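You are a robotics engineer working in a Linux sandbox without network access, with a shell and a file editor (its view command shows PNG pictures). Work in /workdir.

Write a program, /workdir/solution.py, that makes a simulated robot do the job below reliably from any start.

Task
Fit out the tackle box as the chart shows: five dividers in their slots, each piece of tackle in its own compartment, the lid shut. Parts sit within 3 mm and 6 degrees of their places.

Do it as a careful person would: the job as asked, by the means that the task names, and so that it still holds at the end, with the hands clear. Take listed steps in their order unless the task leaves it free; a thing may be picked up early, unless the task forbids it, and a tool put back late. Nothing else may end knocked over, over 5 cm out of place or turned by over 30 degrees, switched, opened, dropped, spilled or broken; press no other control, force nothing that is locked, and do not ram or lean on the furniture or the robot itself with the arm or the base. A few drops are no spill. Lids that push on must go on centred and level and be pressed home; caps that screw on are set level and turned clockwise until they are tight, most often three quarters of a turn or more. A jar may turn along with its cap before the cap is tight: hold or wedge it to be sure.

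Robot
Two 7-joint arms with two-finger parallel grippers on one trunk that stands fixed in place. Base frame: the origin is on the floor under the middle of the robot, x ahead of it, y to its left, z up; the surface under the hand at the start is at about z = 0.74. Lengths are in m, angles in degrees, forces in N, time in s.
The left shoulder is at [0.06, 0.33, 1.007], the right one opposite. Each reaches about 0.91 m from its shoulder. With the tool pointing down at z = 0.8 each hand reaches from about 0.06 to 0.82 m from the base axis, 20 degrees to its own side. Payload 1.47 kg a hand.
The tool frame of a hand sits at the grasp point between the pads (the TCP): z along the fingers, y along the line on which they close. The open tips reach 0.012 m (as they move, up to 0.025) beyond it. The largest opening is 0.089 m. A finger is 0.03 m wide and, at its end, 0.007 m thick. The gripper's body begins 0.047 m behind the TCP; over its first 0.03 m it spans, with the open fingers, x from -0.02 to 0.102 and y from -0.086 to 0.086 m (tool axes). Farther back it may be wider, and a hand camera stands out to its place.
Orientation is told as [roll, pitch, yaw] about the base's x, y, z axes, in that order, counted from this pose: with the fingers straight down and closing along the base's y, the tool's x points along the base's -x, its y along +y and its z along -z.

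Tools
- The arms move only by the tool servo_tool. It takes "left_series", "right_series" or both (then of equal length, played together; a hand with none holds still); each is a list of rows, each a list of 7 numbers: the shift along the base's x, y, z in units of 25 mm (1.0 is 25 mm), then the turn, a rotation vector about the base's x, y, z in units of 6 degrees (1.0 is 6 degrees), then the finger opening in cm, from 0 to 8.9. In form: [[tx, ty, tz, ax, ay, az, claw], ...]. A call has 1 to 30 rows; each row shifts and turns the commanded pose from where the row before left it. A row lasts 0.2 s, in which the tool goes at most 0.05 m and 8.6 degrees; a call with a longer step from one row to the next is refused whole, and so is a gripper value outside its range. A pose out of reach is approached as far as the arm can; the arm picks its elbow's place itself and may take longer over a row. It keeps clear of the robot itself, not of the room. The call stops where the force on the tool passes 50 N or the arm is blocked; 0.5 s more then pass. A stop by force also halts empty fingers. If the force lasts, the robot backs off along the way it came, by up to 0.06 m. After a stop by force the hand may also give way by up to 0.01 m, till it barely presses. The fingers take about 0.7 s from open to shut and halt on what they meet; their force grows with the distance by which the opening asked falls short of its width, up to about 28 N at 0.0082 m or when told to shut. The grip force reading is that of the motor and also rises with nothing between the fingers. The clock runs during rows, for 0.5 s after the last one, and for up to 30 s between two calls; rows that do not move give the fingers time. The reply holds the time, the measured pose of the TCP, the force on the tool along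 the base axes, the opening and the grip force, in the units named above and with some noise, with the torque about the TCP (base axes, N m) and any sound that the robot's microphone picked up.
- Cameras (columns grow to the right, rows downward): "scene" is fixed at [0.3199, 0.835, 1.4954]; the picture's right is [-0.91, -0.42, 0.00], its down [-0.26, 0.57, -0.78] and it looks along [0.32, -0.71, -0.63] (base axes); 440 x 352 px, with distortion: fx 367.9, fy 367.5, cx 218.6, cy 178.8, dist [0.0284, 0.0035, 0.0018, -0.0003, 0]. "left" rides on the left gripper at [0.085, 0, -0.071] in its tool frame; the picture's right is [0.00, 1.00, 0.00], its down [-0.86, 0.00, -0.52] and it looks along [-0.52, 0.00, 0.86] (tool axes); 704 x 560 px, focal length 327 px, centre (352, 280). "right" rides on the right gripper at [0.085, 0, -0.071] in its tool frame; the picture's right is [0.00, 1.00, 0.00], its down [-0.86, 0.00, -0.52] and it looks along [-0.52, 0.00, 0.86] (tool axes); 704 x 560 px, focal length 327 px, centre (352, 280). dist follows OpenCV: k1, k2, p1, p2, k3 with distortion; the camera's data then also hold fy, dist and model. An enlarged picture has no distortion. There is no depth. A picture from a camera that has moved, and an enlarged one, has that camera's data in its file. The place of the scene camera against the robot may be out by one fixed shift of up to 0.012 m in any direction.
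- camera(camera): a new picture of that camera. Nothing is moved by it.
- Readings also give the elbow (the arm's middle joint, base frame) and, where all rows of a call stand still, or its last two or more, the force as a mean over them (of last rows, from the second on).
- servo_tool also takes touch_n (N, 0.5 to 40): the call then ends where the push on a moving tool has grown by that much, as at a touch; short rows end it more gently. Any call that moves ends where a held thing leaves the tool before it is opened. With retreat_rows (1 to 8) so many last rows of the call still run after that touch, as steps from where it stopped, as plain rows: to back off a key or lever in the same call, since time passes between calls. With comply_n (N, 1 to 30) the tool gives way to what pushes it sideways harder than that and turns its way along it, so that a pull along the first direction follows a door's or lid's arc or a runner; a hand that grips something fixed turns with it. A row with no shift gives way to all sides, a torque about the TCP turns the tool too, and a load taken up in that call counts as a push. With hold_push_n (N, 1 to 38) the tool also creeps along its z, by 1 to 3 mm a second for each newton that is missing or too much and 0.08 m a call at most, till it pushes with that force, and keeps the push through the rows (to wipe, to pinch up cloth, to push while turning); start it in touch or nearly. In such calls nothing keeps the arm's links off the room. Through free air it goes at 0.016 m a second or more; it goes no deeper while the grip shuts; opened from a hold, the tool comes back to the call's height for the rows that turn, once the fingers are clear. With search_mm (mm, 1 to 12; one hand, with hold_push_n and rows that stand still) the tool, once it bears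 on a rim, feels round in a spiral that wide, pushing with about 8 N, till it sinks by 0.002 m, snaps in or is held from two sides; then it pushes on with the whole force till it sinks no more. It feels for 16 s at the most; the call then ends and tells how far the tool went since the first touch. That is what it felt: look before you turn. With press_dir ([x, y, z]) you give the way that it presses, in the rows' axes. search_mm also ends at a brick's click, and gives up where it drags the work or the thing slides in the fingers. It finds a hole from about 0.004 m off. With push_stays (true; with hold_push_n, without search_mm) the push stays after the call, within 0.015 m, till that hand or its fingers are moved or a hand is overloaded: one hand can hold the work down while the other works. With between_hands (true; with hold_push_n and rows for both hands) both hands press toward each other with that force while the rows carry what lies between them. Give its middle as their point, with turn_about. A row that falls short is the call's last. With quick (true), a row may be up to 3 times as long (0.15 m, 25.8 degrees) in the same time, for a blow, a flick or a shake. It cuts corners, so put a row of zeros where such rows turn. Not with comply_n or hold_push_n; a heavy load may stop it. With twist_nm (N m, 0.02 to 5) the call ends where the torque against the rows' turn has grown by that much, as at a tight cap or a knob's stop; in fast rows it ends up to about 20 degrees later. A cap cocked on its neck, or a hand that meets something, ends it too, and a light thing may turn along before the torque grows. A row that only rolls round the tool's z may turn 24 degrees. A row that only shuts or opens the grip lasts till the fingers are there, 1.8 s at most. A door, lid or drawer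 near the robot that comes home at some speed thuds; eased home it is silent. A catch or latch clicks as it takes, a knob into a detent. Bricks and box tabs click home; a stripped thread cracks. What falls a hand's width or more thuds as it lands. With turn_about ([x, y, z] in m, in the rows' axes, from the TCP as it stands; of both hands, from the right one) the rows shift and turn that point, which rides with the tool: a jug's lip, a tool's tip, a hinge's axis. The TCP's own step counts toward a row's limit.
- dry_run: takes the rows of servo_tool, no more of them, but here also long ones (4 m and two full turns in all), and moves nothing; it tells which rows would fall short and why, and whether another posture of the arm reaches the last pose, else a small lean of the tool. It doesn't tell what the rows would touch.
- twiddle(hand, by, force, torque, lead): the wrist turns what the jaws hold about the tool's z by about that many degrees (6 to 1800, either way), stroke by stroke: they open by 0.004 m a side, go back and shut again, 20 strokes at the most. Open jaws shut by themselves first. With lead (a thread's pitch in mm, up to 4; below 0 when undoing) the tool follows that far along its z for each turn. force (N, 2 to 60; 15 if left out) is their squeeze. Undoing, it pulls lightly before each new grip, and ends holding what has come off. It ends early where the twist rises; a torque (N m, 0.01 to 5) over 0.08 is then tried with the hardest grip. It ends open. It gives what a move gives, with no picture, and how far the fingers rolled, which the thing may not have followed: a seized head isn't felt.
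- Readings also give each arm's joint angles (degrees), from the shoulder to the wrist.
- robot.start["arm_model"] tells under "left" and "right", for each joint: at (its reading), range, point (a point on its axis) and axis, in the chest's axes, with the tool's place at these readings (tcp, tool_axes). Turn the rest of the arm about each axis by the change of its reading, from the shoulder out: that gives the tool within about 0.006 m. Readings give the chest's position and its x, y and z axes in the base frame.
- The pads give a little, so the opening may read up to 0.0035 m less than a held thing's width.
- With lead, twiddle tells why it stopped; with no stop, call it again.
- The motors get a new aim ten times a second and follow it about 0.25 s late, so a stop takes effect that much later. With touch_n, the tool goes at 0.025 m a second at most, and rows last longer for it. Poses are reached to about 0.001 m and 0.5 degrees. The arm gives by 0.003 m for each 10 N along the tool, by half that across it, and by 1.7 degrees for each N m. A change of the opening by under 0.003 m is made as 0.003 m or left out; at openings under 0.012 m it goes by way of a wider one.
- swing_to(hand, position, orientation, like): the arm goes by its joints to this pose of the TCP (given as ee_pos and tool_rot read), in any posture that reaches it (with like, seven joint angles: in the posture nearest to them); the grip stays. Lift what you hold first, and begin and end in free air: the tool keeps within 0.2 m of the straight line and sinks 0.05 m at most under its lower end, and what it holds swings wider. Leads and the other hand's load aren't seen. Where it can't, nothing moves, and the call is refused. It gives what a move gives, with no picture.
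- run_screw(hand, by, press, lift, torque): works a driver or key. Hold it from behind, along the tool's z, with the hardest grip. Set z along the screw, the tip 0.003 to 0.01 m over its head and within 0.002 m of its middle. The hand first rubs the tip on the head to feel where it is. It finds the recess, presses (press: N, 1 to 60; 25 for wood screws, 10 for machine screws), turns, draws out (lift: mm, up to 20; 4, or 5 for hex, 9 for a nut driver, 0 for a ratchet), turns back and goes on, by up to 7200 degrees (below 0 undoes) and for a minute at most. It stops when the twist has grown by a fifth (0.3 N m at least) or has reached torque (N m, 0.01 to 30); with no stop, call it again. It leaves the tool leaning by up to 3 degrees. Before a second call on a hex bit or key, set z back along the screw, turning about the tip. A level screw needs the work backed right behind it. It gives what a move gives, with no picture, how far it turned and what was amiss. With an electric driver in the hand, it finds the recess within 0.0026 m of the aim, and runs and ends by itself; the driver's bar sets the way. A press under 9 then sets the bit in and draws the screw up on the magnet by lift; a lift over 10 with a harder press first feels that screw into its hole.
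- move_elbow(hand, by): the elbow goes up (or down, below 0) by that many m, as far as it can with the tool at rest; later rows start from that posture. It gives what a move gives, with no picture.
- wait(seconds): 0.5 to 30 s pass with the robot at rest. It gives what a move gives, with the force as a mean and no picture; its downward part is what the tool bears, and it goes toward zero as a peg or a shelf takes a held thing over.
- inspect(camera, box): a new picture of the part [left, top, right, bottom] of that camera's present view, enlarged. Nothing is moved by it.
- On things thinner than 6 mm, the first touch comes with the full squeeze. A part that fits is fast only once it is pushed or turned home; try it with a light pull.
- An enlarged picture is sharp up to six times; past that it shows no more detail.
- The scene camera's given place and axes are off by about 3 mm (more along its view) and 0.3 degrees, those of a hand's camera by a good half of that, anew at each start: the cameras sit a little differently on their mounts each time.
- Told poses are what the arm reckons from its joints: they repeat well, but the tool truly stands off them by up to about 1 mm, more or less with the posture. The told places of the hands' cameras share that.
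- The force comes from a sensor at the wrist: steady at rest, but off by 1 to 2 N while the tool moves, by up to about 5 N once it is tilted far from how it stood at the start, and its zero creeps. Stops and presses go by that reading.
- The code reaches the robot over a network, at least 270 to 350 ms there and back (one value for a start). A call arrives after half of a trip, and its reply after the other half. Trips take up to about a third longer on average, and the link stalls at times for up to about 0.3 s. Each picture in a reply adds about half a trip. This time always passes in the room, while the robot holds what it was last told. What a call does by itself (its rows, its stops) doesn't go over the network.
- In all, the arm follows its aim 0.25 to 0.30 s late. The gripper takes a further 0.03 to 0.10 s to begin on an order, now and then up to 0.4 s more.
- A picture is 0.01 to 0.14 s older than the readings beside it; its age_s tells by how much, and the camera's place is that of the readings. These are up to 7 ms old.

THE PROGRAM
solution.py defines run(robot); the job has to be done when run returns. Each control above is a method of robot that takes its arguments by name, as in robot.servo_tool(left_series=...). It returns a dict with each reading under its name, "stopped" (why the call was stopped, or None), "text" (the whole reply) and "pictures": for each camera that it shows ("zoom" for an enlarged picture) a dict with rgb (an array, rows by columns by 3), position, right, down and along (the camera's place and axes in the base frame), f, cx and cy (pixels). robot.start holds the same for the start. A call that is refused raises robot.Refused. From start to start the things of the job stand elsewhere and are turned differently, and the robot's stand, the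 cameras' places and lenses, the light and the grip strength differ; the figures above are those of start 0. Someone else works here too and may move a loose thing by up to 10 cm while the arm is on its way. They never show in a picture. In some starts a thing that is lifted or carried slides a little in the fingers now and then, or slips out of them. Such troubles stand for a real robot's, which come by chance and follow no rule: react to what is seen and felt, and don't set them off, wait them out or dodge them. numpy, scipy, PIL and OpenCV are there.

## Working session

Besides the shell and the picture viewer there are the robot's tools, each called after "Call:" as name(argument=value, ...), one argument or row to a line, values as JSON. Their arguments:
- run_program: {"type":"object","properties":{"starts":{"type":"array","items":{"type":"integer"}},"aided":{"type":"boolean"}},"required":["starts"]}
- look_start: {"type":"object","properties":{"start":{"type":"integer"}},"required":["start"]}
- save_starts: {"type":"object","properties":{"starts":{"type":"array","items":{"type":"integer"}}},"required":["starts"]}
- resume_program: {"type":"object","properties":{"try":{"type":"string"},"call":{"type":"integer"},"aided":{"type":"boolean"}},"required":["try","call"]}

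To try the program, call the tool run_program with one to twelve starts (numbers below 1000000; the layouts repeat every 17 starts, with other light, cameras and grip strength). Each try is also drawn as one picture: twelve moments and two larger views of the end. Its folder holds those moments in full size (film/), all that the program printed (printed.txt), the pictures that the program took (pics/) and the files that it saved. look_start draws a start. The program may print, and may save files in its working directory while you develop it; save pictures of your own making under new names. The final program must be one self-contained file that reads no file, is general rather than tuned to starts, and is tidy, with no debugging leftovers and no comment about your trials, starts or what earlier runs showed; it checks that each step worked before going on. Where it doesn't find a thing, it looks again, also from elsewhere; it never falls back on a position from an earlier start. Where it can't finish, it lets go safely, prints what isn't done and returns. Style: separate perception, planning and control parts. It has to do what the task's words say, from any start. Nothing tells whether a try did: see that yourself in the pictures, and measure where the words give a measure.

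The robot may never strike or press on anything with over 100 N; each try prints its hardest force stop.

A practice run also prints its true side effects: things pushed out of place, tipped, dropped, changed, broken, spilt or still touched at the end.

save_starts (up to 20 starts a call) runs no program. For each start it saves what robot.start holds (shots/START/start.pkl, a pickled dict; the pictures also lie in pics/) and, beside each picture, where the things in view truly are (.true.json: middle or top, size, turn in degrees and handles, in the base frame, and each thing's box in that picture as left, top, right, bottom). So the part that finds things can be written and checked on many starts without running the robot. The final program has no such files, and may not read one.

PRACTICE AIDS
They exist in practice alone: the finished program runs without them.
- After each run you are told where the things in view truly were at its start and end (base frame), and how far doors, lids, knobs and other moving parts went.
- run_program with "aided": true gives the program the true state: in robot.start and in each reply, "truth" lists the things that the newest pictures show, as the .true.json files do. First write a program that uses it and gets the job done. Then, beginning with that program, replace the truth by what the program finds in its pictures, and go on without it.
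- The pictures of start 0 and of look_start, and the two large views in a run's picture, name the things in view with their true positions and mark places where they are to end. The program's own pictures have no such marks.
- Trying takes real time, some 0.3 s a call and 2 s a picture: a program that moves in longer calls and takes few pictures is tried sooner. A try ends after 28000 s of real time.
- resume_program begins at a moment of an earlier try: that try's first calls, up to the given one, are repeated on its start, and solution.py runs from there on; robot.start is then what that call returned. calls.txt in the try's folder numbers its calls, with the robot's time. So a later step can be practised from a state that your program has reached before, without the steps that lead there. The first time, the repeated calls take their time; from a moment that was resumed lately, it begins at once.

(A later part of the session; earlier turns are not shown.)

```bash
cd /workdir && grep -n "" runs/081_start522/log.txt | sed -n '/^[0-9]*:\[45[0-9]\]/,/^[0-9]*:\[48[0-9]\]/p' | cut -c1-220 | head -60; sed -n '455,480p' runs/081_start522/calls.txt | cut -c1-200
```

```text
455 849.9 s camera
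456 851.1 s inspect
457 851.8 s dry_run
458 858.7 s servo_tool
459 861.2 s servo_tool
460 861.5 s camera
461 863.2 s inspect
462 872.9 s servo_tool
463 876.2 s servo_tool
464 876.7 s dry_run
465 879.8 s servo_tool
466 880.2 s camera
467 882.6 s servo_tool
468 884.9 s servo_tool
469 887.0 s servo_tool
470 888.3 s servo_tool
471 890.4 s servo_tool
472 894.6 s servo_tool
473 895.1 s dry_run
474 897.4 s servo_tool
475 897.8 s camera
476 900.0 s dry_run
477 903.5 s servo_tool
478 903.8 s camera
479 904.6 s dry_run
480 911.6 s servo_tool
```

```bash
cd /workdir && cat src/k_scene.py
```

```text
@dataclass
class Scene:
    """What is known of the table at present. It is stale once something is found to have been moved."""
    box: Pose = None
    lid: float = LID_OPEN
    chart: Chart = None
    board: Pose = None
    rack: Pose = None
    things: list = field(default_factory=list)
    seated: set = field(default_factory=set)
    bare: dict = field(default_factory=dict)
    stale: bool = False

    def move_box(self, box):
        """Takes a new pose of the box; what lies in it goes along."""
        box = box.at_height(RIM_Z)
        for thing in self.things:
            if self.is_over_box(thing.pose.p):
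                thing.pose = box @ self.box.inverse() @ thing.pose
        self.box = box

    def move_rack(self, rack):
        """Takes a new pose of the rack; what stands in it goes along."""
        for thing in filter(self.is_racked, self.things):
            thing.pose = rack @ self.rack.inverse() @ thing.pose
        self.rack = rack

    def things_of(self, kind):
        return [thing for thing in self.things if thing.kind is kind]

    def is_over_box(self, point, margin=0.0):
        return (np.abs(self.box.local(point)[:2]) < BOX_HALF + margin).all()

    def is_behind_box(self, point):
        """Whether a point lies under the open lid, or so near it that the lid is in a hand's way."""
        back, aside, _ = self.box.local(point)
        return BOX_HALF[0] < back < BOX_HALF[0] + LID_LENGTH and abs(aside) < BOX_HALF[1] + 0.04

    def is_on_box_floor(self, thing):
        return (self.is_over_box(thing.pose.p) and thing.pose.apply(thing.kind.points)[:, 2].min() < FLOOR_Z + 0.002
                and flattened(thing.kind, thing.pose).apart(thing.pose)[1] < 5)

    def is_racked(self, thing):
        return thing.kind is DIVIDER and self.rack is not None and any(
            thing.pose.apart(place)[0] < 0.008 and thing.pose.apart(place)[1] < 1 for place in rack_places(self.rack))

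    def is_seated(self, thing):
        return thing.kind is DIVIDER and any(thing.pose.apart(divider_seat(self.box, *slot))[0] < 0.012
                                             for slot in self.seated)

    def is_packed(self, kind):
        return any(thing.match > 0 and lies_in(thing, self.box, self.chart.compartments[kind])
                   for thing in self.things_of(kind))

    def levels(self, thing):
        """The heights on which a thing may lie where it is."""
        def over(board, kind, margin):
            points = board.local(thing.pose.apply(thing.kind.rough_skin))
            return (np.abs(points[:, :2]) < kind.half[:2] + margin).all(1)

        if self.is_over_box(thing.pose.p):
            return (FLOOR_Z,) if thing.pose.p[2] < RIM_Z - 0.008 else (FLOOR_Z, RIM_Z)
        edge = -0.008 if thing.kind is DIVIDER else 0.005
        if self.rack is None or over(self.rack, RACK, edge).any():
            return TABLE_Z, BOARD_Z, BOARD_Z + RAIL_HEIGHT
        if self.board and over(self.board, BOARD, 0.0).all():
            return (BOARD_Z,)
        return (TABLE_Z, BOARD_Z) if self.board is None or over(self.board, BOARD, edge).any() else (TABLE_Z,)

    def spool_rests(self, point):
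        """The poses in which the spool can lie with its middle over a point: flat, or leaning on the board's edge."""
        if self.is_over_box(point):
            return [SPOOL.resting(Pose(point), FLOOR_Z)]
        outward = np.ones(3)
        if self.board:
            local = self.board.local(point) * [1, 1, 0]
            outward = self.board.R @ (local - np.clip(local, -BOARD.half, BOARD.half))
        gap = np.linalg.norm(outward)
        leaning = spin(heading(outward)) @ turn([0, np.interp(gap, (0, 0.005, 0.018, 0.022), (38, 33, 19, 17)), 0])
        return [SPOOL.resting(Pose(point, axes), level) for axes, level, can_be in (
            (np.eye(3), BOARD_Z, gap < 0.003), (leaning, TABLE_Z, 0 < gap < 0.025), (np.eye(3), TABLE_Z, gap > 0.019))
            if can_be]

    def room(self, points):
        """How far round each of the points the table is bare."""
        cells = ((points[:, :2] - WORK_AREA[0]) / PLAN_CELL).T
        return np.max([np.zeros(len(points))]
                      + [ndimage.map_coordinates(plan, cells, order=0) for plan in self.bare.values()], 0)

    def is_bare_before_box(self, way):
        return self.room(self.box.apply(grid([-BOX_HALF[0] - way], np.linspace(-1, 1, 9) * BOX_HALF[1], [0]))).all()

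    def boards(self):
        return (board_blocks(self.board) if self.board else []) + (rack_blocks(self.rack) if self.rack else [])

    def screens(self, thing=None):
        """What may hide a thing from a camera."""
        if self.box is None:
            return []
        blocks = wall_blocks(self.box) + lid_blocks(self.box, self.lid) + ([self.chart.block] if self.chart else [])
        blocks += [Block(divider_seat(self.box, *slot), DIVIDER.half) for slot in self.seated]
        if thing is not None:
            blocks += [Block(other.pose, DIVIDER.half) for other in self.things_of(DIVIDER) if other is not thing]
            points = thing.pose.apply(thing.kind.rough_skin)
            blocks += [block for block in nearby(self.boards(), thing.pose.p, 0.04)
                       if block.corners()[:, 2].max() > min(points[:, 2].max(), BOARD_Z + RAIL_HEIGHT - 0.0005)
                       and is_clear(points, [block], -0.002)]
        return blocks

    def obstacles(self, apart_from=None):
        return ([TABLE] + self.screens() + ([floor_block(self.box), *rib_blocks(self.box)] if self.box else [])
                + self.boards() + [thing for thing in self.things if thing is not apart_from])


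def lies_in(thing, box, cell):
    """Whether a thing lies down in a compartment."""
    points = box.local(thing.pose.apply(thing.kind.points)) - cell.middle
    return (np.abs(points[:, :2]) < cell.half + 0.005).all() and points[:, 2].max() < -0.001


def faces_right(thing, box, cell):
    """Whether a thing is turned roughly as the chart shows it."""
    if thing.kind.form == "long":
        return abs(wrap(thing.pose.yaw - box.yaw - 90 * cell.head)) < 45
    return thing.kind is SPOOL or thing.pose.R[2, 2] > 0.7


def neat_pose(thing, box, cell):
    """The thing's pose, slid to the middle of a compartment and turned along its lane."""
    pose = thing.pose.shifted((box.apply(cell.middle) - thing.pose.apply([*thing.kind.centre, 0])) * [1, 1, 0])
    return pose.turned(UP * wrap(box.yaw + 90 - pose.yaw, 180)) if thing.kind.form == "long" else pose


def sits_right(thing, box, cell):
    """Whether a thing lies within the task's tolerance of its place."""
    shift, angle = neat_pose(thing, box, cell).apart(thing.pose)
    return faces_right(thing, box, cell) and shift < PLACE_SHIFT and angle < PLACE_ANGLE


# ---- Ways and viewpoints ---------------------------------------------------------------------------------------------

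def plan_route(reach, start, yaw, goal, gap, obstacles, load):
    """Poses to pass through to a goal, with the hand and its load clear of the obstacles; None if there are none."""
    def room(pose):
        free = hand_clearance(pose, gap, obstacles, 0.02)
        return free if load is None else clearance(load.points(pose), obstacles, free)

    def routes():
        yield [goal]
        for height, drawn_in in product((0.8, 0.85, 0.9, 0.98), (0.02, 0.1, 0.2)):
            height = max(height, min(start.p[2], goal.p[2]))
            yield [*(reach.within(pose.at_height(max(pose.p[2], height)), drawn_in) for pose in (start, goal)), goal]

    def wanted(pose):
        """As much room as at the tighter end; away from the ends, a few millimetres in any case."""
        widening = [free + 0.15 * np.linalg.norm(pose.p - end.p) for free, end in zip(ends, (start, goal))]
        return max(min(ends), min(0.009, *widening)) - 0.003

    ends, best = (room(start), room(goal)), (0.0, None)
    if ends[1] < 0:
        return None
    for route in routes():
        least, enough = np.inf, True
        for pose in reach.sweep(start, yaw, route, 0.02, 12.0):
            free = min(room(pose), 0.02 + reach.spare(pose))
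            least, enough = min(least, free), enough and free >= wanted(pose)
            if least < best[0] and not enough:
                break
        if enough:
            return route
        if least > best[0]:
            best = (least, route)
    return best[1]


def way_out(tool, gap, obstacles):
    """The nearest pose straight back from a hand's work at which it has room to open and to turn."""
    least = min(hand_clearance(tool, gap, obstacles), 0.005) - 0.002
    poses = (tool.shifted(-back * most_downward(tool.R[:, 1])) for back in np.arange(0, 0.085, 0.01))
    return max(takewhile(lambda pose: hand_clearance(pose, gap, obstacles) > least, poses),
               key=lambda pose: hand_clearance(pose, WIDE_OPEN, obstacles, 0.012))


def camera_pose(position, target, above=8.0):
    """The tool pose that has its camera at a position, looking over a target so that the fingers don't hide it."""
    sight = np.asarray(target) - position
    pitch = angle_between(CAMERA.R[:, 2], UP) - angle_between(sight, -UP) - above
    return Pose(np.array(position, float), tool_pose(position, heading(sight), pitch).R) @ Pose(-CAMERA.p)


def close_view(reach, point, yaw, obstacles):
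    """The cost and the tool pose of the best view of a point from near by, with a yaw near the given one; or None."""
    options = []
    for offset, pitch, roll in product((-15, 0, 15), (0, -15, 15, -30), (0, -15, 15)):
        tool = tool_pose(point, yaw + offset, pitch, roll) @ Pose(np.array([0, 0, -0.1]))
        options.append((reach.strain(tool) + lean_cost(tool.R[2, 2]) + abs(offset) / 10, tool))
    for cost, tool in sorted(options, key=lambda option: option[0]):
        camera = (tool @ CAMERA).p
        if (cost < np.inf and hand_clearance(tool, WIDE_OPEN, obstacles) > 0.02
                and all(block.entry(camera, point - camera) > 0.8 for block in obstacles if isinstance(block, Block))):
            return cost, tool
    return None


def watch_posts(box, sign, bearings):
    """Tool poses at one side of the box, from which the camera sees what is held over it."""
    return [camera_pose(box.apply(spin(-sign * bearing) @ [-0.35, 0, 0.15]), box.p) for bearing in bearings]


# ---- Taking hold and letting go --------------------------------------------------------------------------------------

@dataclass(frozen=True, eq=False)
class Load:
    """A thing between the fingers: its pose in the tool frame and the opening that it leaves them."""
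    kind: Kind
    pose: Pose
    width: float

    @property
    def opening(self):
        """An opening that just frees it."""
        return self.width + (0.008 if self.kind is DIVIDER else 0.0022)

    def slid(self, pose, width):
        """The load at another pose between the fingers, which keep it in their middle and square to them."""
        squared = pose.turned(swing(pose.R @ self.pose.R[1], [0, 1, 0]))
        return Load(self.kind, squared.shifted([0, self.pose.p[1] - pose.p[1], 0]), width)

    def points(self, tool):
        return (tool @ self.pose).apply(self.kind.rough_skin)


@dataclass(frozen=True, eq=False)
class Grasp:
    """A tool pose round a thing, the load that it makes, and the opening to come with."""
    tool: Pose
    load: Load
    opening: float

    @property
    def way_in(self):
        return most_downward(self.tool.R[:, 1])


@dataclass(frozen=True, eq=False)
class Rest:
    """A pose in which a thing may be left, from which heights it may be let go, and how far along x it may be off."""
    pose: Pose
    cost: float
    drops: tuple
    leeway: float = 0.0


@dataclass(frozen=True, eq=False)
class Release:
    """Where to let go of a thing for a rest; it is then above that rest by the drop and beside it by the shift."""
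    rest: Rest
    tool: Pose
    drop: float
    shift: np.ndarray


COST_LIMIT = 52.0
BOX_REACH = 0.672  # From a shoulder to the middle of a box whose back lane and lid the hand can still get at.
GENTLE_DROP, SNUG_DROP = 0.012, 0.0095
TURNING_HOLDS = (Hold(0.0055), Hold(0.0055, 0.009, 0, 1), Hold(0.0055, -0.009, 0, 1))
PLAYS = ((0.0045, 9), (0.007, 5), (0.012, 2), (0.018, 0))  # By how much open fingers clear a thing, and its cost.
PAD = grid(np.linspace(-PAD_HALF, PAD_HALF, 61), [0.0], np.linspace(-0.012, 0, 13))


def most_downward(closing):
    return unit(closing * closing[2] - UP)


def closing_lines(thing):
    """The directions along which the fingers may close on a thing, each with the pose to go by and the holds."""
    kind, pose = thing.kind, thing.pose
    if kind.form == "plate":
        by_edges = tuple(Hold(0.0013, place, 0, 2) for place in (-0.01, 0.01, 0.0))
        lines = [(pose.R[:, 1], kind.holds)] if abs(pose.R[2, 1]) < 0.8 else []
        lines += [(line, by_edges) for line in pose.R.T[::2] if abs(line[2]) < 0.55 and abs(pose.R[2, 1]) > 0.3]
        return [(sign * line, pose, holds) for line, holds in lines for sign in (-1, 1)]
    axis = pose.R[:, 0 if kind.form == "long" else 2]
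    upright = abs(axis[2]) > 0.7
    level = unit(cross(axis, [0, 1, 0] if upright else UP))
    lines = [turn(axis * angle) @ level for angle in range(0, 360, 15 if upright else 10)]
    if kind.form == "long":
        return [(line, pose, kind.holds) for line in lines if abs(line[2]) < 0.55]
    stands = axis[2] > 0.7 or (upright and kind is SPOOL)

    def rolled(line):
        return Pose(pose.p, np.column_stack([cross(line, axis), line, axis]))

    by_ends = [(sign * axis, rolled(level), (Hold(0.004, 0, 0, 3),)) for sign in (-1, 1) if abs(axis[2]) < 0.4]
    return by_ends + [(line, rolled(line), kind.holds if stands else TURNING_HOLDS)
                      for line in lines if abs(line[2]) < 0.55]


def tips_at(pose, axes, hold):
    """The tool's axes at the middle between the finger tips, placed for a hold on a thing."""
    line, pad = axes[:, 1], PAD @ axes.T
    along, down = min(pose.R.T, key=lambda axis: abs(axis[2]) + 5 * abs(axis @ line)), most_downward(line)
    if hold.side:
        corner = PAD_HALF * axes[:, 0] * -np.sign(hold.side * along @ axes[:, 0])
        return Pose(pose.p + hold.place * along - corner + hold.bite / (axes[:, 2] @ down) * axes[:, 2], axes)
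    depth, level = pad @ down, cross(line, down)
    chord = (pad @ level)[depth > depth.max() - 0.003]
    middle = (chord.max() + chord.min()) / 2
    return Pose(pose.p + hold.place * along - middle * level + (hold.bite - depth.max()) * down, axes)


def width_between(tips, skin, border=0.0):
    """How wide a thing is between the pads, leaving out a border along their edges."""
    aside, across, ahead = tips.local(skin).T
    across = across[(np.abs(aside) <= PAD_HALF - border) & (ahead <= -border)]
    return np.ptp(across) if len(across) > 3 else 0.0


def grasp_at(kind, pose, tips, hold, obstacles):
    """The cost of the best grasp with the finger tips about as given, and that grasp; None where there's no room.

    Pads that bear with their edges on a slope would squeeze the thing out.
    """
    skin, down = pose.apply(kind.skin), most_downward(tips.R[:, 1])
    width, thin = width_between(tips, skin), kind is DIVIDER and hold not in kind.holds
    if not width:
        return None
    asides = (0,) if hold.side or thin else (0, -0.004, 0.004, -0.008, 0.008)
    shorts = (0, 0.0015, 0.003)[:2 if hold.side else 3] if hold.bite > 0.005 and kind is not SINKER else (0,)
    near, margin = nearby(obstacles, tips.p, 0.07), 0.0001 if thin else 0.0012

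    def has_room(tool, play):
        return all(is_clear(finger_points(tool.shifted(-back * down), width + 1.15 * play), near,
                            margin / 2 if 0 < play < 0.005 else margin) for back in (0, 0.015))

    def is_firm(shifted):
        return hold.side or kind is DIVIDER or width_between(shifted, skin, 0.003) > width - 0.0011

    options = []
    for aside, short in product(asides, shorts):
        cost, shifted = abs(aside) * 300 + short * 1500, tips.shifted(aside * tips.R[:, 0] - short * down)
        tool = shifted.shifted(-tip_reach(width) * tips.R[:, 2])
        if all(cost < option[0] for option in options) and is_firm(shifted) and has_room(tool, 0.0):
            plays = takewhile(lambda way: has_room(tool, way[0]), PLAYS)
            options += [(cost + extra, play, tool) for play, extra in plays]
    if not options:
        return None
    cost, play, tool = min(options, key=lambda option: option[0])
    room = min(clearance(body_points(tool.shifted(-back * down), gap), obstacles, 0.015)
               for back, gap in ((0, width + play), (0.065, max(width + play, 0.05))))
    grasp = Grasp(tool, Load(kind, tool.inverse() @ pose, width), width + play)
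    return (cost + 300 * (0.015 - room), grasp) if room > 0.005 else None


def release_at(reach, load, rest, obstacles, give=0.0):
    """The cost of letting go as near to a rest as the hand has room for, and that release; None where it has none.

    The fingers' margin is less by the give.
    """
    lowest = rest.pose @ load.pose.inverse()
    if reach.strain(lowest.raised(0.04)) == np.inf:
        return None
    near, options = nearby(obstacles, lowest.p, 0.06), []
    margins = ((load.width, 0.0004),) if load.kind in SNUG else ((load.width, 0.001), (load.opening, 0.0005))

    def fits(tool):
        return (all(is_clear(finger_points(tool.raised(up), gap), near, margin - give)
                    for up, (gap, margin) in product((0, 0.008, 0.016), margins))
                and is_clear(body_points(tool, load.opening), obstacles, 0.004))

    for slide in (0, 0.0015, -0.0015, 0.003, -0.003, 0.0038, 0.005, -0.005, 0.007):
        shift, cost = slide * unit(rest.pose.R[:, 0] * [1, 1, 0] + 1e-9), (slide / 0.002) ** 2
        if abs(slide) > rest.leeway or any(cost >= option[0] for option in options):
            continue
        if fits(lowest.shifted(shift).raised(rest.drops[1])):
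            drop = next(drop for drop in (*np.arange(*rest.drops, 0.0015), rest.drops[1])
                        if fits(lowest.shifted(shift).raised(drop)))
            options.append((cost + (drop / 0.004) ** 2, Release(rest, lowest.shifted(shift).raised(drop), drop, shift)))
    if not options:
        return None
    cost, release = min(options, key=lambda option: option[0])
    room = clearance(body_points(release.tool, load.opening), obstacles, 0.01)
    cost += reach.strain(release.tool.raised(0.03)) + 300 * (0.01 - room)
    return (cost, release) if cost < np.inf else None


def in_order(options, work_out, patience=25):
    """Yields (cost, result), cheap ones first; work_out gives an option's further cost and its result, or None."""
    ready = []
    for number, (cost, *option) in enumerate(sorted(options, key=lambda option: option[0])):
        while ready and (ready[0][0] <= cost or len(ready) >= patience):
            yield heapq.heappop(ready)[::2]
        worked = work_out(*option) if cost < COST_LIMIT else None
        if worked:
            heapq.heappush(ready, (cost + worked[0], number, worked[1]))
    yield from (entry[::2] for entry in sorted(ready))


def plan_releases(reach, load, rests, obstacles):
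    """The ways, best first, to leave a load in one of the rests; those that are a tight fit come last."""
    options = [(rest.cost + lean_cost(rest.pose.R[2] @ load.pose.R[2]), rest) for rest in rests]
    for give in (0.0, 0.0005):
        yield from in_order(options, partial(release_at, reach, load, obstacles=obstacles, give=give))


def approaches(reach, thing):
    """The ways to come at a thing: each one's cost, the thing's pose to go by, the finger tips' pose and the hold."""
    pitches = (0, -8, 8, -16, 16, -24, 24, -34, 34, -45, 45, -52, 52)
    for (line, pose, holds), pitch in product(closing_lines(thing), pitches):
        along = turn(line * pitch) @ most_downward(line)
        for hold in holds:
            tips = tips_at(pose, np.column_stack([cross(line, along), line, along]), hold)
            cost = reach.strain(tips.shifted(0.03 * UP - 0.025 * along)) + lean_cost(along[2]) + 18 * line[2] ** 2
            if cost < COST_LIMIT:
                yield cost + hold.cost, pose, tips, hold


def plan_grasps(reach, thing, obstacles):
    """The easy grasps of a thing by each of its holds, best first, wherever it is to go."""
    ways = sorted(approaches(reach, thing), key=lambda way: way[0])
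    options = [way for hold in {way[3] for way in ways} for way in islice((one for one in ways if one[3] == hold), 8)]
    return in_order(options, lambda *approach: grasp_at(thing.kind, *approach, obstacles))


def plan_transfers(reach, thing, rests, obstacles):
    """The pairs of a grasp and a release, best first, that bring a thing to one of the rests."""
    near, options = nearby(obstacles, thing.pose.p, 0.3), []
    ups, rest_costs = np.reshape([rest.pose.R[2] for rest in rests], (-1, 3)), [rest.cost for rest in rests]
    for cost, pose, tips, hold in approaches(reach, thing):
        costs = cost + lean_cost(ups @ pose.R.T @ tips.R[:, 2]) + rest_costs
        options += [(costs[index], (pose, tips, hold), rests[index]) for index in np.flatnonzero(costs < COST_LIMIT)]

    @lru_cache(maxsize=None)
    def grasp_for(approach):
        return grasp_at(thing.kind, *approach, near)

    def work_out(approach, rest):
        grasp = grasp_for(approach)
        release = grasp and release_at(reach, grasp[1].load, rest, obstacles)
        return release and (grasp[0] + release[0], (grasp[1], release[1]))

    return in_order(options, work_out)


def compartment_rests(box, cell, kind, rough=False):
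    """The ways to lie in a compartment as the chart shows it; if rough, any way up and let go from the rim's height."""
    if kind.form == "long":
        turns = [(0.15 * abs(roll) + (pitch / 4) ** 2,
                  spin(90 * cell.head) @ turn([0, kind.pitch + pitch, 0]) @ turn([roll, 0, 0]))
                 for roll, pitch in product((0, -7, 7, -18, 18) if rough else (0, -7, 7), (0, -7, 7))]
    else:
        sides = (0, 180) if kind is SPOOL else range(0, 360, 90) if rough else (0,)
        leans = [(0, 0)] if kind is SPOOL else [(0, 0), (7, 0), (-7, 0), (0, 7), (0, -7)]  # It only fits in level.
        turns = [(3 * (roll != pitch), spin(yaw) @ turn([roll, pitch, 0]) @ turn([0, side, 0]))
                 for yaw, side, (roll, pitch) in product(range(0, 360, 90), sides, leans)]
    leeway = cell.half[1] - kind.half[0] - 0.0015 if kind.form == "long" else 0.0
    drops = (SNUG_DROP if kind in SNUG else 0.0, 0.034 if rough else GENTLE_DROP)
    return [Rest(kind.resting(box @ Pose(cell.middle, axes), FLOOR_Z + 0.0005), cost, drops, leeway)
            for cost, axes in turns]


def slot_rests(box, lane, slot):
    return [Rest(divider_seat(box, lane, slot) @ Pose(R=turn([over, 0, 0]) @ spin(yaw)), 0.0, (0.0, GENTLE_DROP))
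            for over, yaw in product((0, 180), (0, 180))]


def table_turns(scene, kind, start, righting):
    """The costs and the orientations, in the box's axes, of the ways in which a thing may be set on the table.

    One move turns a thing over by a quarter at most. When righting, it has to end upright or more so than it starts;
    a squat thing that is left on the edge of its base drops onto that base.
    """
    if kind.form == "long":
        head = 90 * scene.chart.compartments[kind].head
        return [(abs(yaw) / 20 + (pitch / 6) ** 2 + abs(roll) / 6,
                 spin(head + yaw) @ turn([0, kind.pitch + pitch, 0]) @ turn([roll, 0, 0]))
                for yaw, pitch, roll in product((0, -45, 45, -90, 90, 180), (0, -12, 12), (0, -12, 12))]
    sides = [*range(0, 360, 90), *((-28, -14, 14, 28) if righting and kind in (TUB, SINKER) else ())]
    tilts = [turn([0, side, 0]) @ spin(90 * (kind is DIVIDER)) for side in sides]
    upright = abs if kind in (SPOOL, DIVIDER) else float
    return [(abs(wrap(yaw, 180)) / (45 if abs(tilt[2, 2]) < 0.5 else 180)
             + min(2, 4 * np.sqrt(1 - upright(tilt[2, 2]))) * (1 if abs(tilt[2, 2]) < 0.5 else 3), spin(yaw) @ tilt)
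            for tilt, yaw in product(tilts, range(0, 360, 30))
            if not righting or upright(tilt[2, 2]) > min(upright(start.R[2, 2]) + 0.5, 0.85)]


def table_rests(scene, kind, start, apart_from=None, righting=False):
    """Rests on bare parts of the table, preferably in front of the box, where both hands can get at a thing."""
    obstacles, ideal = scene.obstacles(apart_from)[1:], scene.box.apply([-BOX_HALF[0] - 0.045, 0, -BOX_HEIGHT])
    spots = np.pad(grid(*(np.arange(low, high, 0.01) for low, high in WORK_AREA.T)), ((0, 0), (0, 1)))
    spots = spots[scene.room(spots) > 0.03] + TABLE_Z * UP
    costs = (np.linalg.norm(spots - ideal, axis=1) + 0.4 * np.linalg.norm(spots - start.p, axis=1)
             - 2 * np.minimum(scene.room(spots), 0.055))
    chosen = []
    for spot in spots[np.argsort(costs)]:
        if (len(chosen) < 4 and all(np.linalg.norm(spot - other) > 0.07 for other in chosen)
                and is_clear(spot + UP * np.array([[0.005], [0.06], [0.12]]), obstacles, 0.04)):
            chosen.append(spot)
    rests = [Rest(kind.resting(Pose(spot, scene.box.R @ axes), TABLE_Z), cost + 1.5 * number,
                  (0.0, 0.0 if kind is DIVIDER and abs(axes[2, 1]) < 0.5 else 0.006))
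             for (number, spot), (cost, axes) in product(enumerate(chosen), table_turns(scene, kind, start, righting))]
    return [rest for rest in rests for points in [rest.pose.apply(kind.rough_skin)]
            if scene.room(points).min() > 0.015 and is_clear(points, obstacles, 0.02)]
```

```bash
cd /workdir && ls runs/081_start522 | head -30; head -5 runs/081_start522/log.txt; grep -n -E "^\[?(46|47)[0-9]" runs/081_start522/log.txt | cut -c1-240 | head -40; cat /tmp/vm.py; cat dev/hooks.py | head -120
```

```text
calls.txt
film
film.png
log.txt
pics
printed.txt
solution.py
v006.pkl
v008.pkl
v010.pkl
v012.pkl
v014.pkl
v016.pkl
v018.pkl
v020.pkl
v022.pkl
v024.pkl
v027.pkl
v029.pkl
v031.pkl
v033.pkl
v035.pkl
v037.pkl
v039.pkl
v041.pkl
v047.pkl
v054.pkl
v056.pkl
v057.pkl
v058.pkl
[12 20s] cal left [ 0.0012 -0.0003  0.0013] [-0.19 -0.11 -0.07] [0.5707 0.0164 0.776 ] -3.1
[14 26s] chart [(0, 1), (0, 4), (1, 2), (1, 5), (2, 3)] [(2, 0, 1), (2, 3, 1), (1, 0, 1), (1, 2, 1), (1, 5, 1), (0, 0, 1), (0, 1, 1), (0, 4, 1)]
[24 42s] survey left False div 0.77 div 0.83 div 0.84 div 0.85 div 0.83 board None rack 564,257,746
[31 67s] cal right [ 0.0018 -0.0003  0.0005] [-0.42  0.02  0.01] [0.5703 0.0174 0.776 ] -3.2
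[41 83s] survey right False min 0.85 pen 0.88 cra 0.86 pop 0.89 sin 0.82 bea 0.84 flo 0.73 lea 0.87 board 566,-284,746 rack 564,257,746
156:[461 861s] inspect True leader spool m0.85 err -1,1,-0 yaw 0 tilt 0/0 OFF -0,1 y-82 [455, 460]
157:[461 861s] choose bead tub 1s None
158:[464 876s] choose bead tub 9s right 411,-224,774 y90 l45 open 42/24.0 -> 407,22,774 y-4 l45 drop 5 shift 0
159:[464 876s] PICK bead tub tip in thing 2,0,-5 closing [-0.  1. -0.] along [ 0.71 -0.    0.71] w 24.0 inbox False z 751
160:[466 880s] confirm True m0.86 err -0,1,0 yaw 0 tilt 180/180
161:[471 890s] picked gap 0.0236
162:[472 895s]   reply ['heard: thud', 'stopped in row 17 (right hand): the held thing left the tool; the commanded pose is now the measured one']
163:[472 895s]   not held: gap 0.0 want 0.0239
164:[472 895s] PRINT Setback: the bead tub slipped out.
165:[472 895s]   not held: gap 0.0 want 0.0239
166:[472 895s]   not held: gap 0.0 want 0.0239
import pickle,sys,numpy as np,cv2
tiles=[]
for n in sys.argv[2:]:
    d=pickle.load(open(f'/workdir/runs/{sys.argv[1]}/v{int(n):03d}.pkl','rb'))
    im=cv2.resize(d['pic']['rgb'][...,::-1].copy(),(528,420),interpolation=cv2.INTER_AREA); cv2.putText(im,n,(3,18),0,0.6,(0,255,255),1); tiles.append(im)
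cols=3 if len(tiles)!=4 else 2
while len(tiles)%cols: tiles.append(tiles[0]*0)
cv2.imwrite('/tmp/v2.png',np.vstack([np.hstack(tiles[i:i+cols]) for i in range(0,len(tiles),cols)]))

# ---- dev hooks
import pickle as _pk, time as _tm, traceback as _tb
_S=dict(n=0,truth={},job=None,t0=_tm.time(),div=[],log=open('log.txt','w'),stops=0)
_KEY={'minnow':'minnow','pencil':'pencil','crank':'crank','popper':'popper','sinker':'sinker','bead tub':'tub','float':'float','leader spool':'spool','divider':'yellow divider'}
def _log(*a):
    print('[%d %.0fs]'%(_S['n'],_S['job'].rig.readings['t'] if _S['job'] else 0),*a,file=_S['log'],flush=True)
_print=print
def print(*a,**k):
    if 'file' not in k: _print('[%d]'%_S['n'],*[str(x)[:150] for x in a]); _log('PRINT',*a)
    else: _print(*a,**k)
_call=Rig.call
def _c(self,control,**a):
    _S['n']+=1
    if _S['n']==_S.get('limit',1150): raise KeyboardInterrupt
    r=_call(self,control,**a)
    if r.get('truth') and control in('camera','inspect'):
        _S['last']=r['truth']
    extra=[l[:160] for l in r['text'].split('\n') if control=='servo_tool' and not l.startswith(('left_','right_','chest','t:')) and 'joints allow' not in l and l.strip()]
    if extra: _log('  reply',str(extra)[:130])
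    if control=='dry_run' and 'fall short' in r['text']: _log('  dry',r['text'][:200].replace('\n',' '))
    if control=='swing_to': _log('unwound',a['hand'],_v(r[a['hand']+'_joint angles']))
    return r
Rig.call=_c
_look=Hand.look
def _l(self,at=None,zoom=1.0):
    v=_look(self,at,zoom); sc=_S['job'].scene; v.n=_S['n']; v.truth=_S.get('last')
    if _S.get('keep',True):
        _pk.dump(dict(pic=dict(rgb=(v.rgb*self.white*255).round().astype(np.uint8),position=v.camera.p,right=v.camera.R[:,0],down=v.camera.R[:,1],along=v.camera.R[:,2],f=v.focal,cx=v.centre[0]+.5,cy=v.centre[1]+.5),white=self.white,hands=[(b.pose.p,b.pose.R,b.half) for b in v.hands],truth=v.truth,box=sc.box and (sc.box.p,sc.box.R),side=self.side,seated=set(sc.seated),things=[(t.kind.name,t.pose.p,t.pose.R,t.match) for t in sc.things],tool=(self.pose.p,self.pose.R),load=self.load and (self.load.kind.name,self.load.pose.p,self.load.pose.R,self.load.width),board=sc.board and (sc.board.p,sc.board.R),rack=sc.rack and (sc.rack.p,sc.rack.R)),open('v%03d.pkl'%v.n,'wb'))
    return v
Hand.look=_l
def _tr(kind,p):
    c=[t for t in (_S.get('last') or []) if _KEY[kind.name] in t['name']]
    return min(c,key=lambda t:np.linalg.norm(np.array(t['centre'])-p)) if c else None
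def _v(a): return ','.join('%.0f'%x for x in a)
def _err(kind,pose):
    t=_tr(kind,pose.p); tilt=angle_between(pose.R[:,2],UP)
    if not t: return 'at %s y%.0f t%.0f'%(_v(pose.p*1000),pose.yaw,tilt)
    return 'err %s yaw %.0f tilt %.0f/%s'%(_v((pose.p-t['centre'])*1000),wrap(pose.yaw-t['yaw']-(90 if kind is DIVIDER else 180),180 if kind is DIVIDER else 360) if kind.form!='round' else 0,tilt,t['tilt'])
def _wrap(cls,name,after=None,before=None):
    f=getattr(cls,name); static=isinstance(cls.__dict__[name],staticmethod)
    def g(*a,**k):
        if before: before(*a,**k)
        t=_tm.time(); r=f(*a,**k); _S['dt']=_tm.time()-t
        if after: after(r,*a,**k)
        return r
    setattr(cls,name,staticmethod(g) if static else g)
def _t(p): return '%s y%.0f l%.0f'%(_v(p.p*1000),lean_and_yaw(p.R)[1],angle_between(p.R[:,2],-UP))
def _inbox(s,t):
    if t.kind is DIVIDER or not s.scene.is_over_box(t.pose.p): return ''
    c=s.scene.chart.compartments[t.kind]; return 'OFF %s y%.0f'%(_v((s.scene.box.local(t.pose.p)-c.middle)[:2]*1000),wrap(t.pose.yaw-s.scene.box.yaw-90))
_wrap(Scout,'inspect',lambda r,s,t:_log('inspect',r,t.kind.name,'m%.2f'%t.match,_err(t.kind,t.pose),_inbox(s,t),[v.n for v in t.views]))
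_wrap(Scout,'confirm',lambda r,s,h,t:_log('confirm',r,'m%.2f %s'%(t.match,_err(t.kind,t.pose))))
_wrap(Scout,'in_hand',lambda r,s,h:_log('in_hand',r,_err(h.load.kind,h.pose@h.load.pose),'moved %.1fmm %.1fdeg'%(1000*_S['held'].apart(h.load.pose)[0],_S['held'].apart(h.load.pose)[1]),'gap',h.gap),lambda s,h:_S.update(held=h.load.pose))
_wrap(Scout,'survey',lambda r,s,h,k,w=False:_log('survey',h.side,w,' '.join('%s %.2f'%(t.kind.name[:3],t.match) for t in s.scene.things if t.kind in k),'board',s.scene.board and _v(s.scene.board.p*1000),'rack',s.scene.rack and _v(s.scene.rack.p*1000)))
_wrap(Scout,'calibrate',lambda r,s,h:_log('cal',h.side,h.mount_error.p.round(4),turn_vector(h.mount_error.R).round(2),s.scene.box.p.round(4),round(s.scene.box.yaw,1)))
_wrap(Scout,'read_chart',lambda r,s:_log('chart',s.scene.chart.slots,[(c.lane,c.left,c.head) for c in s.scene.chart.compartments.values()]))
_wrap(Scout,'check_slot',lambda r,s,sl,v=None:_log('slot',sl,sl in s.scene.seated,_err(DIVIDER,divider_seat(s.scene.box,*sl))))
_wrap(Handler,'choose',lambda r,s,t,re,b=():_log('choose',t.kind.name,'%.0fs'%_S['dt'],r and '%s %s open %.0f/%.1f -> %s drop %.0f shift %.0f'%(r[0].side,_t(r[1].tool),1000*r[1].opening,1000*r[1].load.width,_t(r[2].tool),1000*r[2].drop,1000*np.linalg.norm(r[2].shift))))
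_wrap(Handler,'pick',lambda r,s,h,t,g:_log('picked gap',h.gap))
_wrap(Handler,'drag',lambda r,s,h,t,g:(print if r else _log)('drag',t.kind.name,r,len(g),_t(h.pose),'%.0fs'%_S['dt']))
_wrap(Handler,'put_on_table',lambda r,s,h,t:print('set down',s.scene.things[-1].kind.name,_v(s.scene.things[-1].pose.p*1000)))
_wrap(Handler,'let_go',None,lambda s,h,o,d:_log('let go',_t(h.pose),'drop %.0f'%(1000*d),'F',h.reading('ft_force')))
_gr=Hand.grip
def _g(self,gap):
    g=self.gap; _gr(self,gap)
    if _S.get('letting'): _log('   grip',g,'ask %.4f'%gap,'->',self.gap)
Hand.grip=_g
_wrap(Handler,'let_go',lambda r,s,h,o,d:(_S.update(letting=0),_log('   lifted F',h.reading('ft_force'))),lambda *a:_S.update(letting=1))
_wrap(Scout,'look_at_lid',lambda r,s:_log('lid',s.scene.lid,[t.get('now') for t in _S.get('last') or [] if 'lid' in t['name']]))
_mb=Scene.move_box
def _m(self,box):
    if self.box is not None and self.box.apart(box)[0]>0.006: print('box moved',_v((box.p-self.box.p)*1000))
    _mb(self,box)
Scene.move_box=_m
_att=Job.attempt
def _a(self,step,*a):
    def g(*a):
        try: return step(*a)
        except (ValueError,cv2.error): _print(_tb.format_exc()[-700:]); raise
    return _att(self,g,*a)
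Job.attempt=_a
def _verdict(job):
    T={}
    for cam in ('scene','left','right'):
        for t in job.rig.call('camera',camera=cam).get('truth') or []: T[t['name'],str(t['centre'])]=t
    T=list(T.values()); b=[t for t in T if t['name']=='tackle box']
    if not b: return
    box=level_pose(*b[0]['centre'][:2],RIM_Z,b[0]['yaw']+90); out=[]
    for k,c in job.scene.chart.compartments.items():
        for t in T:
            if _KEY[k.name] in t['name']:
                d=(box.local(t['centre'])-c.middle)*1000; out.append('%s %.0f,%.0f,%.0f%s t%d'%(k.name[:3],d[0],d[1],d[2]+33-1000*k.half[2],' y%d'%wrap(t['yaw']+180-box.yaw-90) if k.form=='long' else '',t['tilt']))
    _print('END',' | '.join(out),'lid',[t['now'] for t in T if 'lid' in t['name']])
def _main(job): job.do()
def run(robot):
    job=_S['job']=Job(robot)
    try:
        _main(job)
    except (Exception,KeyboardInterrupt): _print(_tb.format_exc()[-900:])
    finally:
        if job.scene.chart: _verdict(job)
        job.finish()
        _print('calls',_S['n'],'t',job.rig.readings['t'],'real %.0f'%(_tm.time()-_S['t0']))
```

```bash
cd /workdir && cat src/l_moves.py src/m_control.py
```

```text
def is_alike(tool, other):
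    shift, angle = tool.apart(other)
    return shift < 0.012 and angle < 12


def hover_pose(tool, load, height):
    """The tool pose raised until both its fingers and its load are that high over the rim."""
    lowest = min(load.points(tool)[:, 2].min(), finger_points(tool, load.width)[:, 2].min())
    return tool.raised(max(RIM_Z + height - lowest, 0.002))


def straight_entry(release, load):
    """Tool poses that lower a piece of tackle. Once the fingers are inside, they give up the margin at their side."""
    length = np.linalg.norm(release.shift)
    back = release.shift * min(length, 0.0012) / max(length, 1e-6)
    return [hover_pose(release.tool, load, 0.004), release.tool.raised(0.004), release.tool.shifted(-back)]


def tilted_entry(seated, load, box):
    """Tool poses that lead a divider into its slot.

    It fits its lane too closely to go straight in. One corner dips in first, well clear of the front wall, and is
    brought up against that wall; then the divider is turned upright and goes down.
    """
    divider, back, hinge = seated @ load.pose, box.R[:, 0], box.R[:, 1]
    corner = divider.p - DIVIDER.half[0] * back - DIVIDER.half[2] * UP

    def pose(inward, height, tilt):
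        return seated.turned_about(corner, -tilt * hinge).shifted(inward * back + (box.p[2] + height - corner[2]) * UP)

    stages = [pose(0.0018, 0.005, 8), pose(0.0018, -0.003, 8), pose(-0.0009, -0.0035, 8), pose(-0.0012, -0.004, 0),
              pose(-0.0005, -0.009, 0)]
    return [stage for stage in stages for _ in range(2)] + [seated.shifted(-0.0005 * back)]


def slide_between(start, end, count=5):
    """Poses that lead from one pose to another by a straight shift and a steady turn."""
    angle = turn_vector(end.R @ start.R.T)
    return [start.turned(angle * part).shifted((end.p - start.p) * part) for part in np.linspace(0, 1, count)]


def crest_of(thing):
    """The middle of a thing's top."""
    points = thing.pose.apply(thing.kind.points)
    top = points[:, 2].max()
    return np.array([*points[points[:, 2] > top - 0.001, :2].mean(0), top])


def open_places(reach, thing, scene):
    """Costs and poses near by to which a thing can be drawn; those in which it can be gripped are the cheap ones.

    A long thing rolls when it is drawn sideways, so it is rather turned or drawn nearly along its length.
    """
    kind, pose, box = thing.kind, thing.pose, scene.box
    near, is_long = nearby(scene.obstacles(thing), pose.p, 0.3), kind.form == "long"
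    ways = (20, -20, 160, -160, 0, 180, 90, -90) if is_long else range(0, 360, 45)
    goals = [(150 * length + 8 * (is_long and abs(way) == 90), pose.shifted(length * spin(pose.yaw + way)[:, 0]))
             for way, length in product(ways, (0.012, 0.025, 0.04))]
    if scene.is_over_box(pose.p):
        aligned = pose.turned(UP * wrap(box.yaw + 90 - pose.yaw, 180)) if is_long else pose
        inward = -wrap(box.local(pose.p)[0], LANE_PITCH)
        goals += [(150 * abs(along), aligned.shifted(box.R @ [inward, along, 0]))
                  for along in (0, -0.005, 0.005, -0.012, 0.012, -0.016, 0.016)]
    else:
        goals = [goal for goal in goals if scene.room(np.array([2 * goal[1].p - pose.p]))[0] > 0.01]
        goals += [(abs(angle) / 15, pose.turned_about(crest_of(thing), UP * angle))
                  for angle in (-18, 18, -35, 35) if is_long]
    heights = pose.apply(kind.rough_skin)[:, 2]
    upper = kind.rough_skin[heights > heights.min() + 0.002]
    margin = min(clearance(pose.apply(upper), near), 0) - 0.001
    good = 0
    for cost, goal in sorted(goals, key=lambda goal: goal[0]):
        if good < 6 and (goal.apart(pose)[0] > 0.003 or goal.apart(pose)[1] > 5) and all(
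                is_clear(step.apply(upper), near, margin) for step in slide_between(pose, goal)):
            ease = next(plan_grasps(reach, Sighting(kind, goal), near), None)
            good += ease is not None
            yield min(cost + ease[0], 24) if ease else 32 - cost, goal


def plan_drags(reach, thing, goals, obstacles):
    """The ways, best first, to draw a thing to one of the goals with the shut fingers pressed on its top.

    Each is the goal and the tool's poses on the way.
    """
    crest, near, presses = crest_of(thing), nearby(obstacles, thing.pose.p, 0.3), []
    is_long = thing.kind.form == "long"
    for yaw, pitch, roll in product(range(0, 360, 45), (0, -15, 15, -30, 30), (0, -15, 15)):
        tool = tool_pose(crest, yaw + is_long * thing.pose.yaw, pitch, roll)
        tips = finger_points(tool, 0.0)
        tool = tool.shifted(crest - tips[tips[:, 2] < tips[:, 2].min() + 0.0005].mean(0))
        askew = 2 * abs(np.sin(np.radians(yaw))) + 20 * is_long * abs(tool.R[:, 2] @ thing.pose.R[:, 1])
        cost = reach.strain(tool.raised(0.02)) + 2 * lean_cost(tool.R[2, 2]) + askew
        presses += [(cost + 300 * abs(aside), tool.shifted(aside * tool.R[:, 0]))
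                    for aside in ((0,) if pitch else (0, -0.005, 0.005, -0.01, 0.01))]

    def work_out(tool, goal):
        way = [step @ thing.pose.inverse() @ tool for step in slide_between(thing.pose, goal)]
        fits = all(is_clear(finger_points(pose, 0.0), near, 0.0005) and is_clear(body_points(pose, 0.0), near, 0.006)
                   for pose in [*way, tool.raised(0.012), tool.raised(0.03)])
        return (0.0, (goal, way)) if fits and hand_clearance(tool.raised(0.06), 0.05, near) > 0.004 else None

    options = [(press[0] + cost, press[1], goal) for press, (cost, goal) in product(presses, goals)]
    return (result for _, result in in_order(options, work_out))


def plan_box_draw(reach, box, least):
    """Tool poses for shut fingers that hook behind the box's front wall and draw it near, by the least way or more.

    There are none if it is near enough and no way is asked for.
    """
    excess = np.linalg.norm((box.p - reach.shoulder)[:2]) - BOX_REACH
    way = max(least, min(excess + 0.025, 0.07) if excess > 0 else 0.0)
    hook = tool_pose(box.apply([lane_x(0), 0, tip_reach(0.0) - 0.009]), box.yaw - 90 * reach.sign)
    return [hook, hook.shifted(-(0.016 + way) * box.R[:, 0])] if way else []


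def fork_pose(box, angle, lean, side_lean, yaw, gap, offset):
    """The tool pose with the lid's tab between the fingers, offset from their middle toward the far finger.

    The fingers close across the hinge. They lean forward, toward the box, and sideways about their closing line. The
    more squarely they point at the lid, the farther they have to reach past the tab to get behind it.
    """
    axes = box.R @ turn([0, -lean, 0]) @ turn([side_lean, 0, 0]) @ spin(yaw) @ FINGERS_DOWN
    far, forward = box.R @ turn([0, -lean, 0]) @ [1, 0, 0], box.R @ turn([0, -lean, 0]) @ -UP
    tips = np.array([[side * 0.015, 0, tip_reach(gap)] for side in (-1, 1)]) @ axes.T
    leading = tips[np.argmax(tips @ forward)] * min(abs(side_lean) / 20, 0.6) + tips.mean(0) * max(
        1 - abs(side_lean) / 20, 0.4)
    depth = np.interp(angle, (15, 60), (0.009, 0.013)) + np.interp(angle + lean, (130, 145, 155), (0, 0.005, 0.012))
    depth -= ((tips - leading) @ forward).max()
    tab = lid_frame(box, angle).apply([-TAB_END, 0, 0.0015])
    return Pose(tab + depth * forward - offset * far - leading, axes)


def plan_lid_ways(reach, box, angle):
    """Costs and lists of (tool pose, opening) that lead the lid from an angle to shut.

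    The far finger draws the lid past the upright; from there on it rests on the near finger.
    """
    angles = [angle, *np.arange(angle, 12, -2.5), *np.arange(12, -2.5, -1.5)]
    for first, last, side, yaw in product((10, 20, 30), (55, 42), (0, 15, 30), (-90, 90)):
        way = []
        for number, now in enumerate(angles):
            lean = np.interp(now, (10, 80, 110), (last, max(first - 10, 15), first))
            gap = np.interp(now, (88, 118), (0.018, 0.085 if first > 15 else 0.06))
            offset = np.interp(now, (66, 76), (-1, 1)) * (gap / 2 - 0.003) - (0.01 if number == 0 else 0)
            way.append((fork_pose(box, now, lean, -side * reach.sign, yaw, gap, offset), gap))
        if hand_clearance(*way[0], lid_blocks(box, angle)) > 0.003:
            strain = max(reach.strain(pose) for pose, _ in way[::5])
            if strain < np.inf:
                yield strain + (first / 10) ** 2 + side / 6 + (55 - last) / 6, way

# ======================================================================================================================
# Control
# ======================================================================================================================

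ROW_SHIFT, ROW_TURN, MAX_ROWS = 0.025, 6.0, 30
HOME_JOINTS = [-20.0, -30.0, 0.0, 139.0, 0.0, 71.0, -160.0]


class Setback(Exception):
    """A step that didn't work out; the job goes on from what is seen next."""


class Lost(Setback):
    """A thing that was looked for everywhere."""


class Rig:
    """The robot with its latest readings and its two hands; it notes when a click is heard."""

    def __init__(self, robot):
        self.robot = robot
        self.readings = dict(robot.start)
        self.clicked = False
        self.hands = self.left, self.right = Hand(self, "left"), Hand(self, "right")

    def call(self, control, **arguments):
        try:
            reply = getattr(self.robot, control)(**arguments)
        except self.robot.Refused as refusal:
            raise Setback(f"{control} was refused: {refusal}") from refusal
        if control != "dry_run":
            self.readings.update(reply)
            self.clicked |= "heard: click" in reply["text"]
        return reply


class Hand:
    """One arm with its gripper and camera."""

    def __init__(self, rig, side):
        self.rig, self.side = rig, side
        self.sign = 1 if side == "left" else -1
        self.reach = Reach.of(rig.readings, side)
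        self.first_picture = rig.readings["pictures"].get(side) or self.picture()
        self.white = np.ones(3, np.float32)
        self.mount_error = Pose()
        self.asked_gap = WIDE_OPEN
        self.load = None

    def reading(self, name):
        return self.rig.readings[f"{self.side}_{name}"]

    @property
    def other(self):
        return self.rig.right if self is self.rig.left else self.rig.left

    @property
    def pose(self):
        angles = Rotation.from_euler("xyz", self.reading("tool_rot"), degrees=True)
        return Pose(np.array(self.reading("ee_pos"), float), angles.as_matrix() @ FINGERS_DOWN)

    @property
    def gap(self):
        return float(self.reading("finger_gap"))

    @property
    def blocks(self):
        return hand_blocks(self.pose, self.gap)

    @property
    def wound_yaw(self):
        """The tool's yaw, counted on through full turns as the last joint counts it."""
        expected = heading(self.pose.p - self.reading("elbow")) + self.sign * (180 + self.reading("joint angles")[6])
        return expected + wrap(lean_and_yaw(self.pose.R)[1] - expected)

    def picture(self):
        return self.rig.call("camera", camera=self.side)["pictures"][self.side]

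    def look(self, at=None, zoom=1.0):
        """A new view; with a zoom, of the part of the picture round a point."""
        if at is None:
            picture = self.picture()
        else:
            size = np.array(self.first_picture["rgb"].shape[1::-1])
            local = (self.pose @ CAMERA).local(at)
            middle = local[:2] / local[2] * self.first_picture["f"] + size / 2
            corner = np.clip(middle - size / zoom / 2, 0, size - size / zoom)
            box = [int(value) for value in (*corner, *(corner + size / zoom))]
            picture = self.rig.call("inspect", camera=self.side, box=box)["pictures"]["zoom"]
        return View(picture, self.side, self.mount_error, self.white, self.blocks + self.other.blocks)

    def rows(self, poses, gaps):
        return [[*map(float, (end.p - start.p) / ROW_SHIFT), *map(float, turn_vector(end.R @ start.R.T) / ROW_TURN),
                 100 * float(min(gap, WIDE_OPEN))] for start, end, gap in zip([self.pose, *poses], poses, gaps)]

    def play(self, poses, gaps, **options):
        """Goes through the poses, one a row; gives why it was stopped, or None.

        Each further call begins with the last pose of the one before, which makes up for any lag.
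        """
        for first in range(0, max(len(poses) - 1, 1), MAX_ROWS - 1):
            rows = self.rows(poses[first:first + MAX_ROWS], gaps[first:first + MAX_ROWS])
            self.asked_gap = rows[-1][-1] / 100
            reply = self.rig.call("servo_tool", **{f"{self.side}_series": rows}, **options)
            if reply["stopped"] or self.pose.apart(poses[first + len(rows) - 1])[0] > 0.008:
                return reply["stopped"] or "the arm fell short"
        return None

    def move(self, *goals, gap=None, step=0.04, **options):
        poses = self.reach.sweep(self.pose, self.wound_yaw, goals, step, min(7.5, step * 400))
        return self.play(poses, [self.asked_gap if gap is None else gap] * len(poses), **options)

    def grip(self, gap):
        self.play([self.pose], [gap])

    def can_reach(self, *goals):
        poses = self.reach.sweep(self.pose, self.wound_yaw, goals, 0.3, 60.0)
        reply = self.rig.call("dry_run", **{f"{self.side}_series": self.rows(poses, [self.asked_gap] * len(poses))})
        return "fall short" not in reply["text"]

    def holds(self, width):
        """Whether the shut fingers have stopped on a thing of about that width."""
        return max(0.6 * width - 0.002, 0.0012) < self.gap < width + 0.006

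    def is_pinching(self):
        """Whether fingers that aren't told to shut press on something between them."""
        return self.reading("grip_force") > 0.7

    def check_load(self):
        if self.load is not None and not self.holds(self.load.width):
            raise Setback(f"the {self.load.kind.name} slipped out")


class Mover:
    """Takes the hands from place to place round what stands on the table."""

    def __init__(self, rig, scene):
        self.rig, self.scene = rig, scene

    def route(self, hand, goal, gap):
        obstacles = self.scene.obstacles() + [block.grown(0.015) for block in hand.other.blocks]
        return plan_route(hand.reach, hand.pose, hand.wound_yaw, goal, max(gap, hand.gap), obstacles, hand.load)

    def travel(self, hand, goal, gap=None):
        """Takes a hand to a goal; if it doesn't get there, again with its partner parked, then from a new posture."""
        gap = hand.asked_gap if gap is None else gap
        self.make_room(hand, goal)
        for number in range(3):
            route = self.route(hand, goal, gap)
            stopped = hand.move(*route, gap=gap) if route else "it has no free way"
            hand.check_load()
            shift, angle = hand.pose.apart(goal)
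            if shift < 0.004 and angle < 3:
                return
            if number == 0 and hand.other.load is None:
                self.park(hand.other)
            elif number == 1 and route:
                self.park(hand, afresh=True)
        raise Setback(f"the {hand.side} hand didn't arrive: {stopped}")

    def travel_to_any(self, hand, goals, gap):
        """Goes to the first of the goals that the arm can reach, and gives its number."""
        for afresh, (number, goal) in product((False, True), enumerate(goals)):
            if afresh and number == 0:
                self.park(hand, afresh)
            self.make_room(hand, goal)
            route = self.route(hand, goal, gap)
            if route and hand.can_reach(*route):
                self.travel(hand, goal, gap)
                return number
        raise Setback(f"the {hand.side} hand can't get where it should")

    def back_out(self, hand):
        """Draws a hand whose work was broken off out from between the things, its fingers as they are."""
        clear = way_out(hand.pose, hand.gap, self.scene.obstacles())
        if clear.apart(hand.pose)[0] > 0.005:
            hand.move(clear, step=0.012, touch_n=12)

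    @staticmethod
    def is_in_the_way(other, hand, goal):
        """Whether the other hand, at a pose, would hinder a hand at its goal."""
        return (hand.sign * (other.p[1] - goal.p[1]) > -0.08
                or hand_clearance(goal, WIDE_OPEN, hand_blocks(other, WIDE_OPEN), 0.06) < 0.05)

    def make_room(self, hand, goal):
        if hand.other.load is None and self.is_in_the_way(hand.other.pose, hand, goal):
            self.park(hand.other)

    @staticmethod
    def home(hand):
        return tool_pose([0.36, 0.46 * hand.sign, 1.0], 40 * hand.sign)

    def is_parked(self, hand):
        return hand.pose.apart(self.home(hand))[0] < 0.02

    def park(self, hand, afresh=False):
        """Takes a hand to its side of the robot; afresh, or if its joints don't let it get there, in a new posture."""
        home = self.home(hand)
        if not self.is_parked(hand):
            hand.move(*(self.route(hand, home, hand.asked_gap) or [hand.pose.raised(0.1), home]))
        if not self.is_parked(hand):
            hand.move(hand.pose.at_height(max(hand.pose.p[2], home.p[2])))
        if (afresh or not self.is_parked(hand)) and hand.pose.p[2] > home.p[2] - 0.1:
            self.rig.call("swing_to", hand=hand.side, position=home.p.tolist(), like=HOME_JOINTS,
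                          orientation=[0.0, 0.0, float(lean_and_yaw(home.R)[1])])

    def unwind(self, hand):
        """Brings the elbow back over the arm's line, from which it drifts until the shoulder's joint is at its end."""
        if abs(hand.reading("joint angles")[2]) > 55:
            self.park(hand, afresh=True)

    def is_posted(self, hand, bearings):
        return any(hand.pose.apart(post)[0] < 0.04 for post in watch_posts(self.scene.box, hand.sign, bearings))

    def post(self, hand, bearings):
        """Brings a hand to where its camera watches the box."""
        if not self.is_posted(hand, bearings):
            self.travel_to_any(hand, watch_posts(self.scene.box, hand.sign, bearings), WIDE_OPEN)

    def stand_by(self, hand, goal, bearings):
        """Has the other hand watch the box, or park if it would hinder this hand's way to a goal there."""
        posts = watch_posts(self.scene.box, hand.other.sign, bearings)
        if posts and not self.is_in_the_way(posts[0], hand, goal):
            self.post(hand.other, bearings)
        else:
            self.park(hand.other)
```

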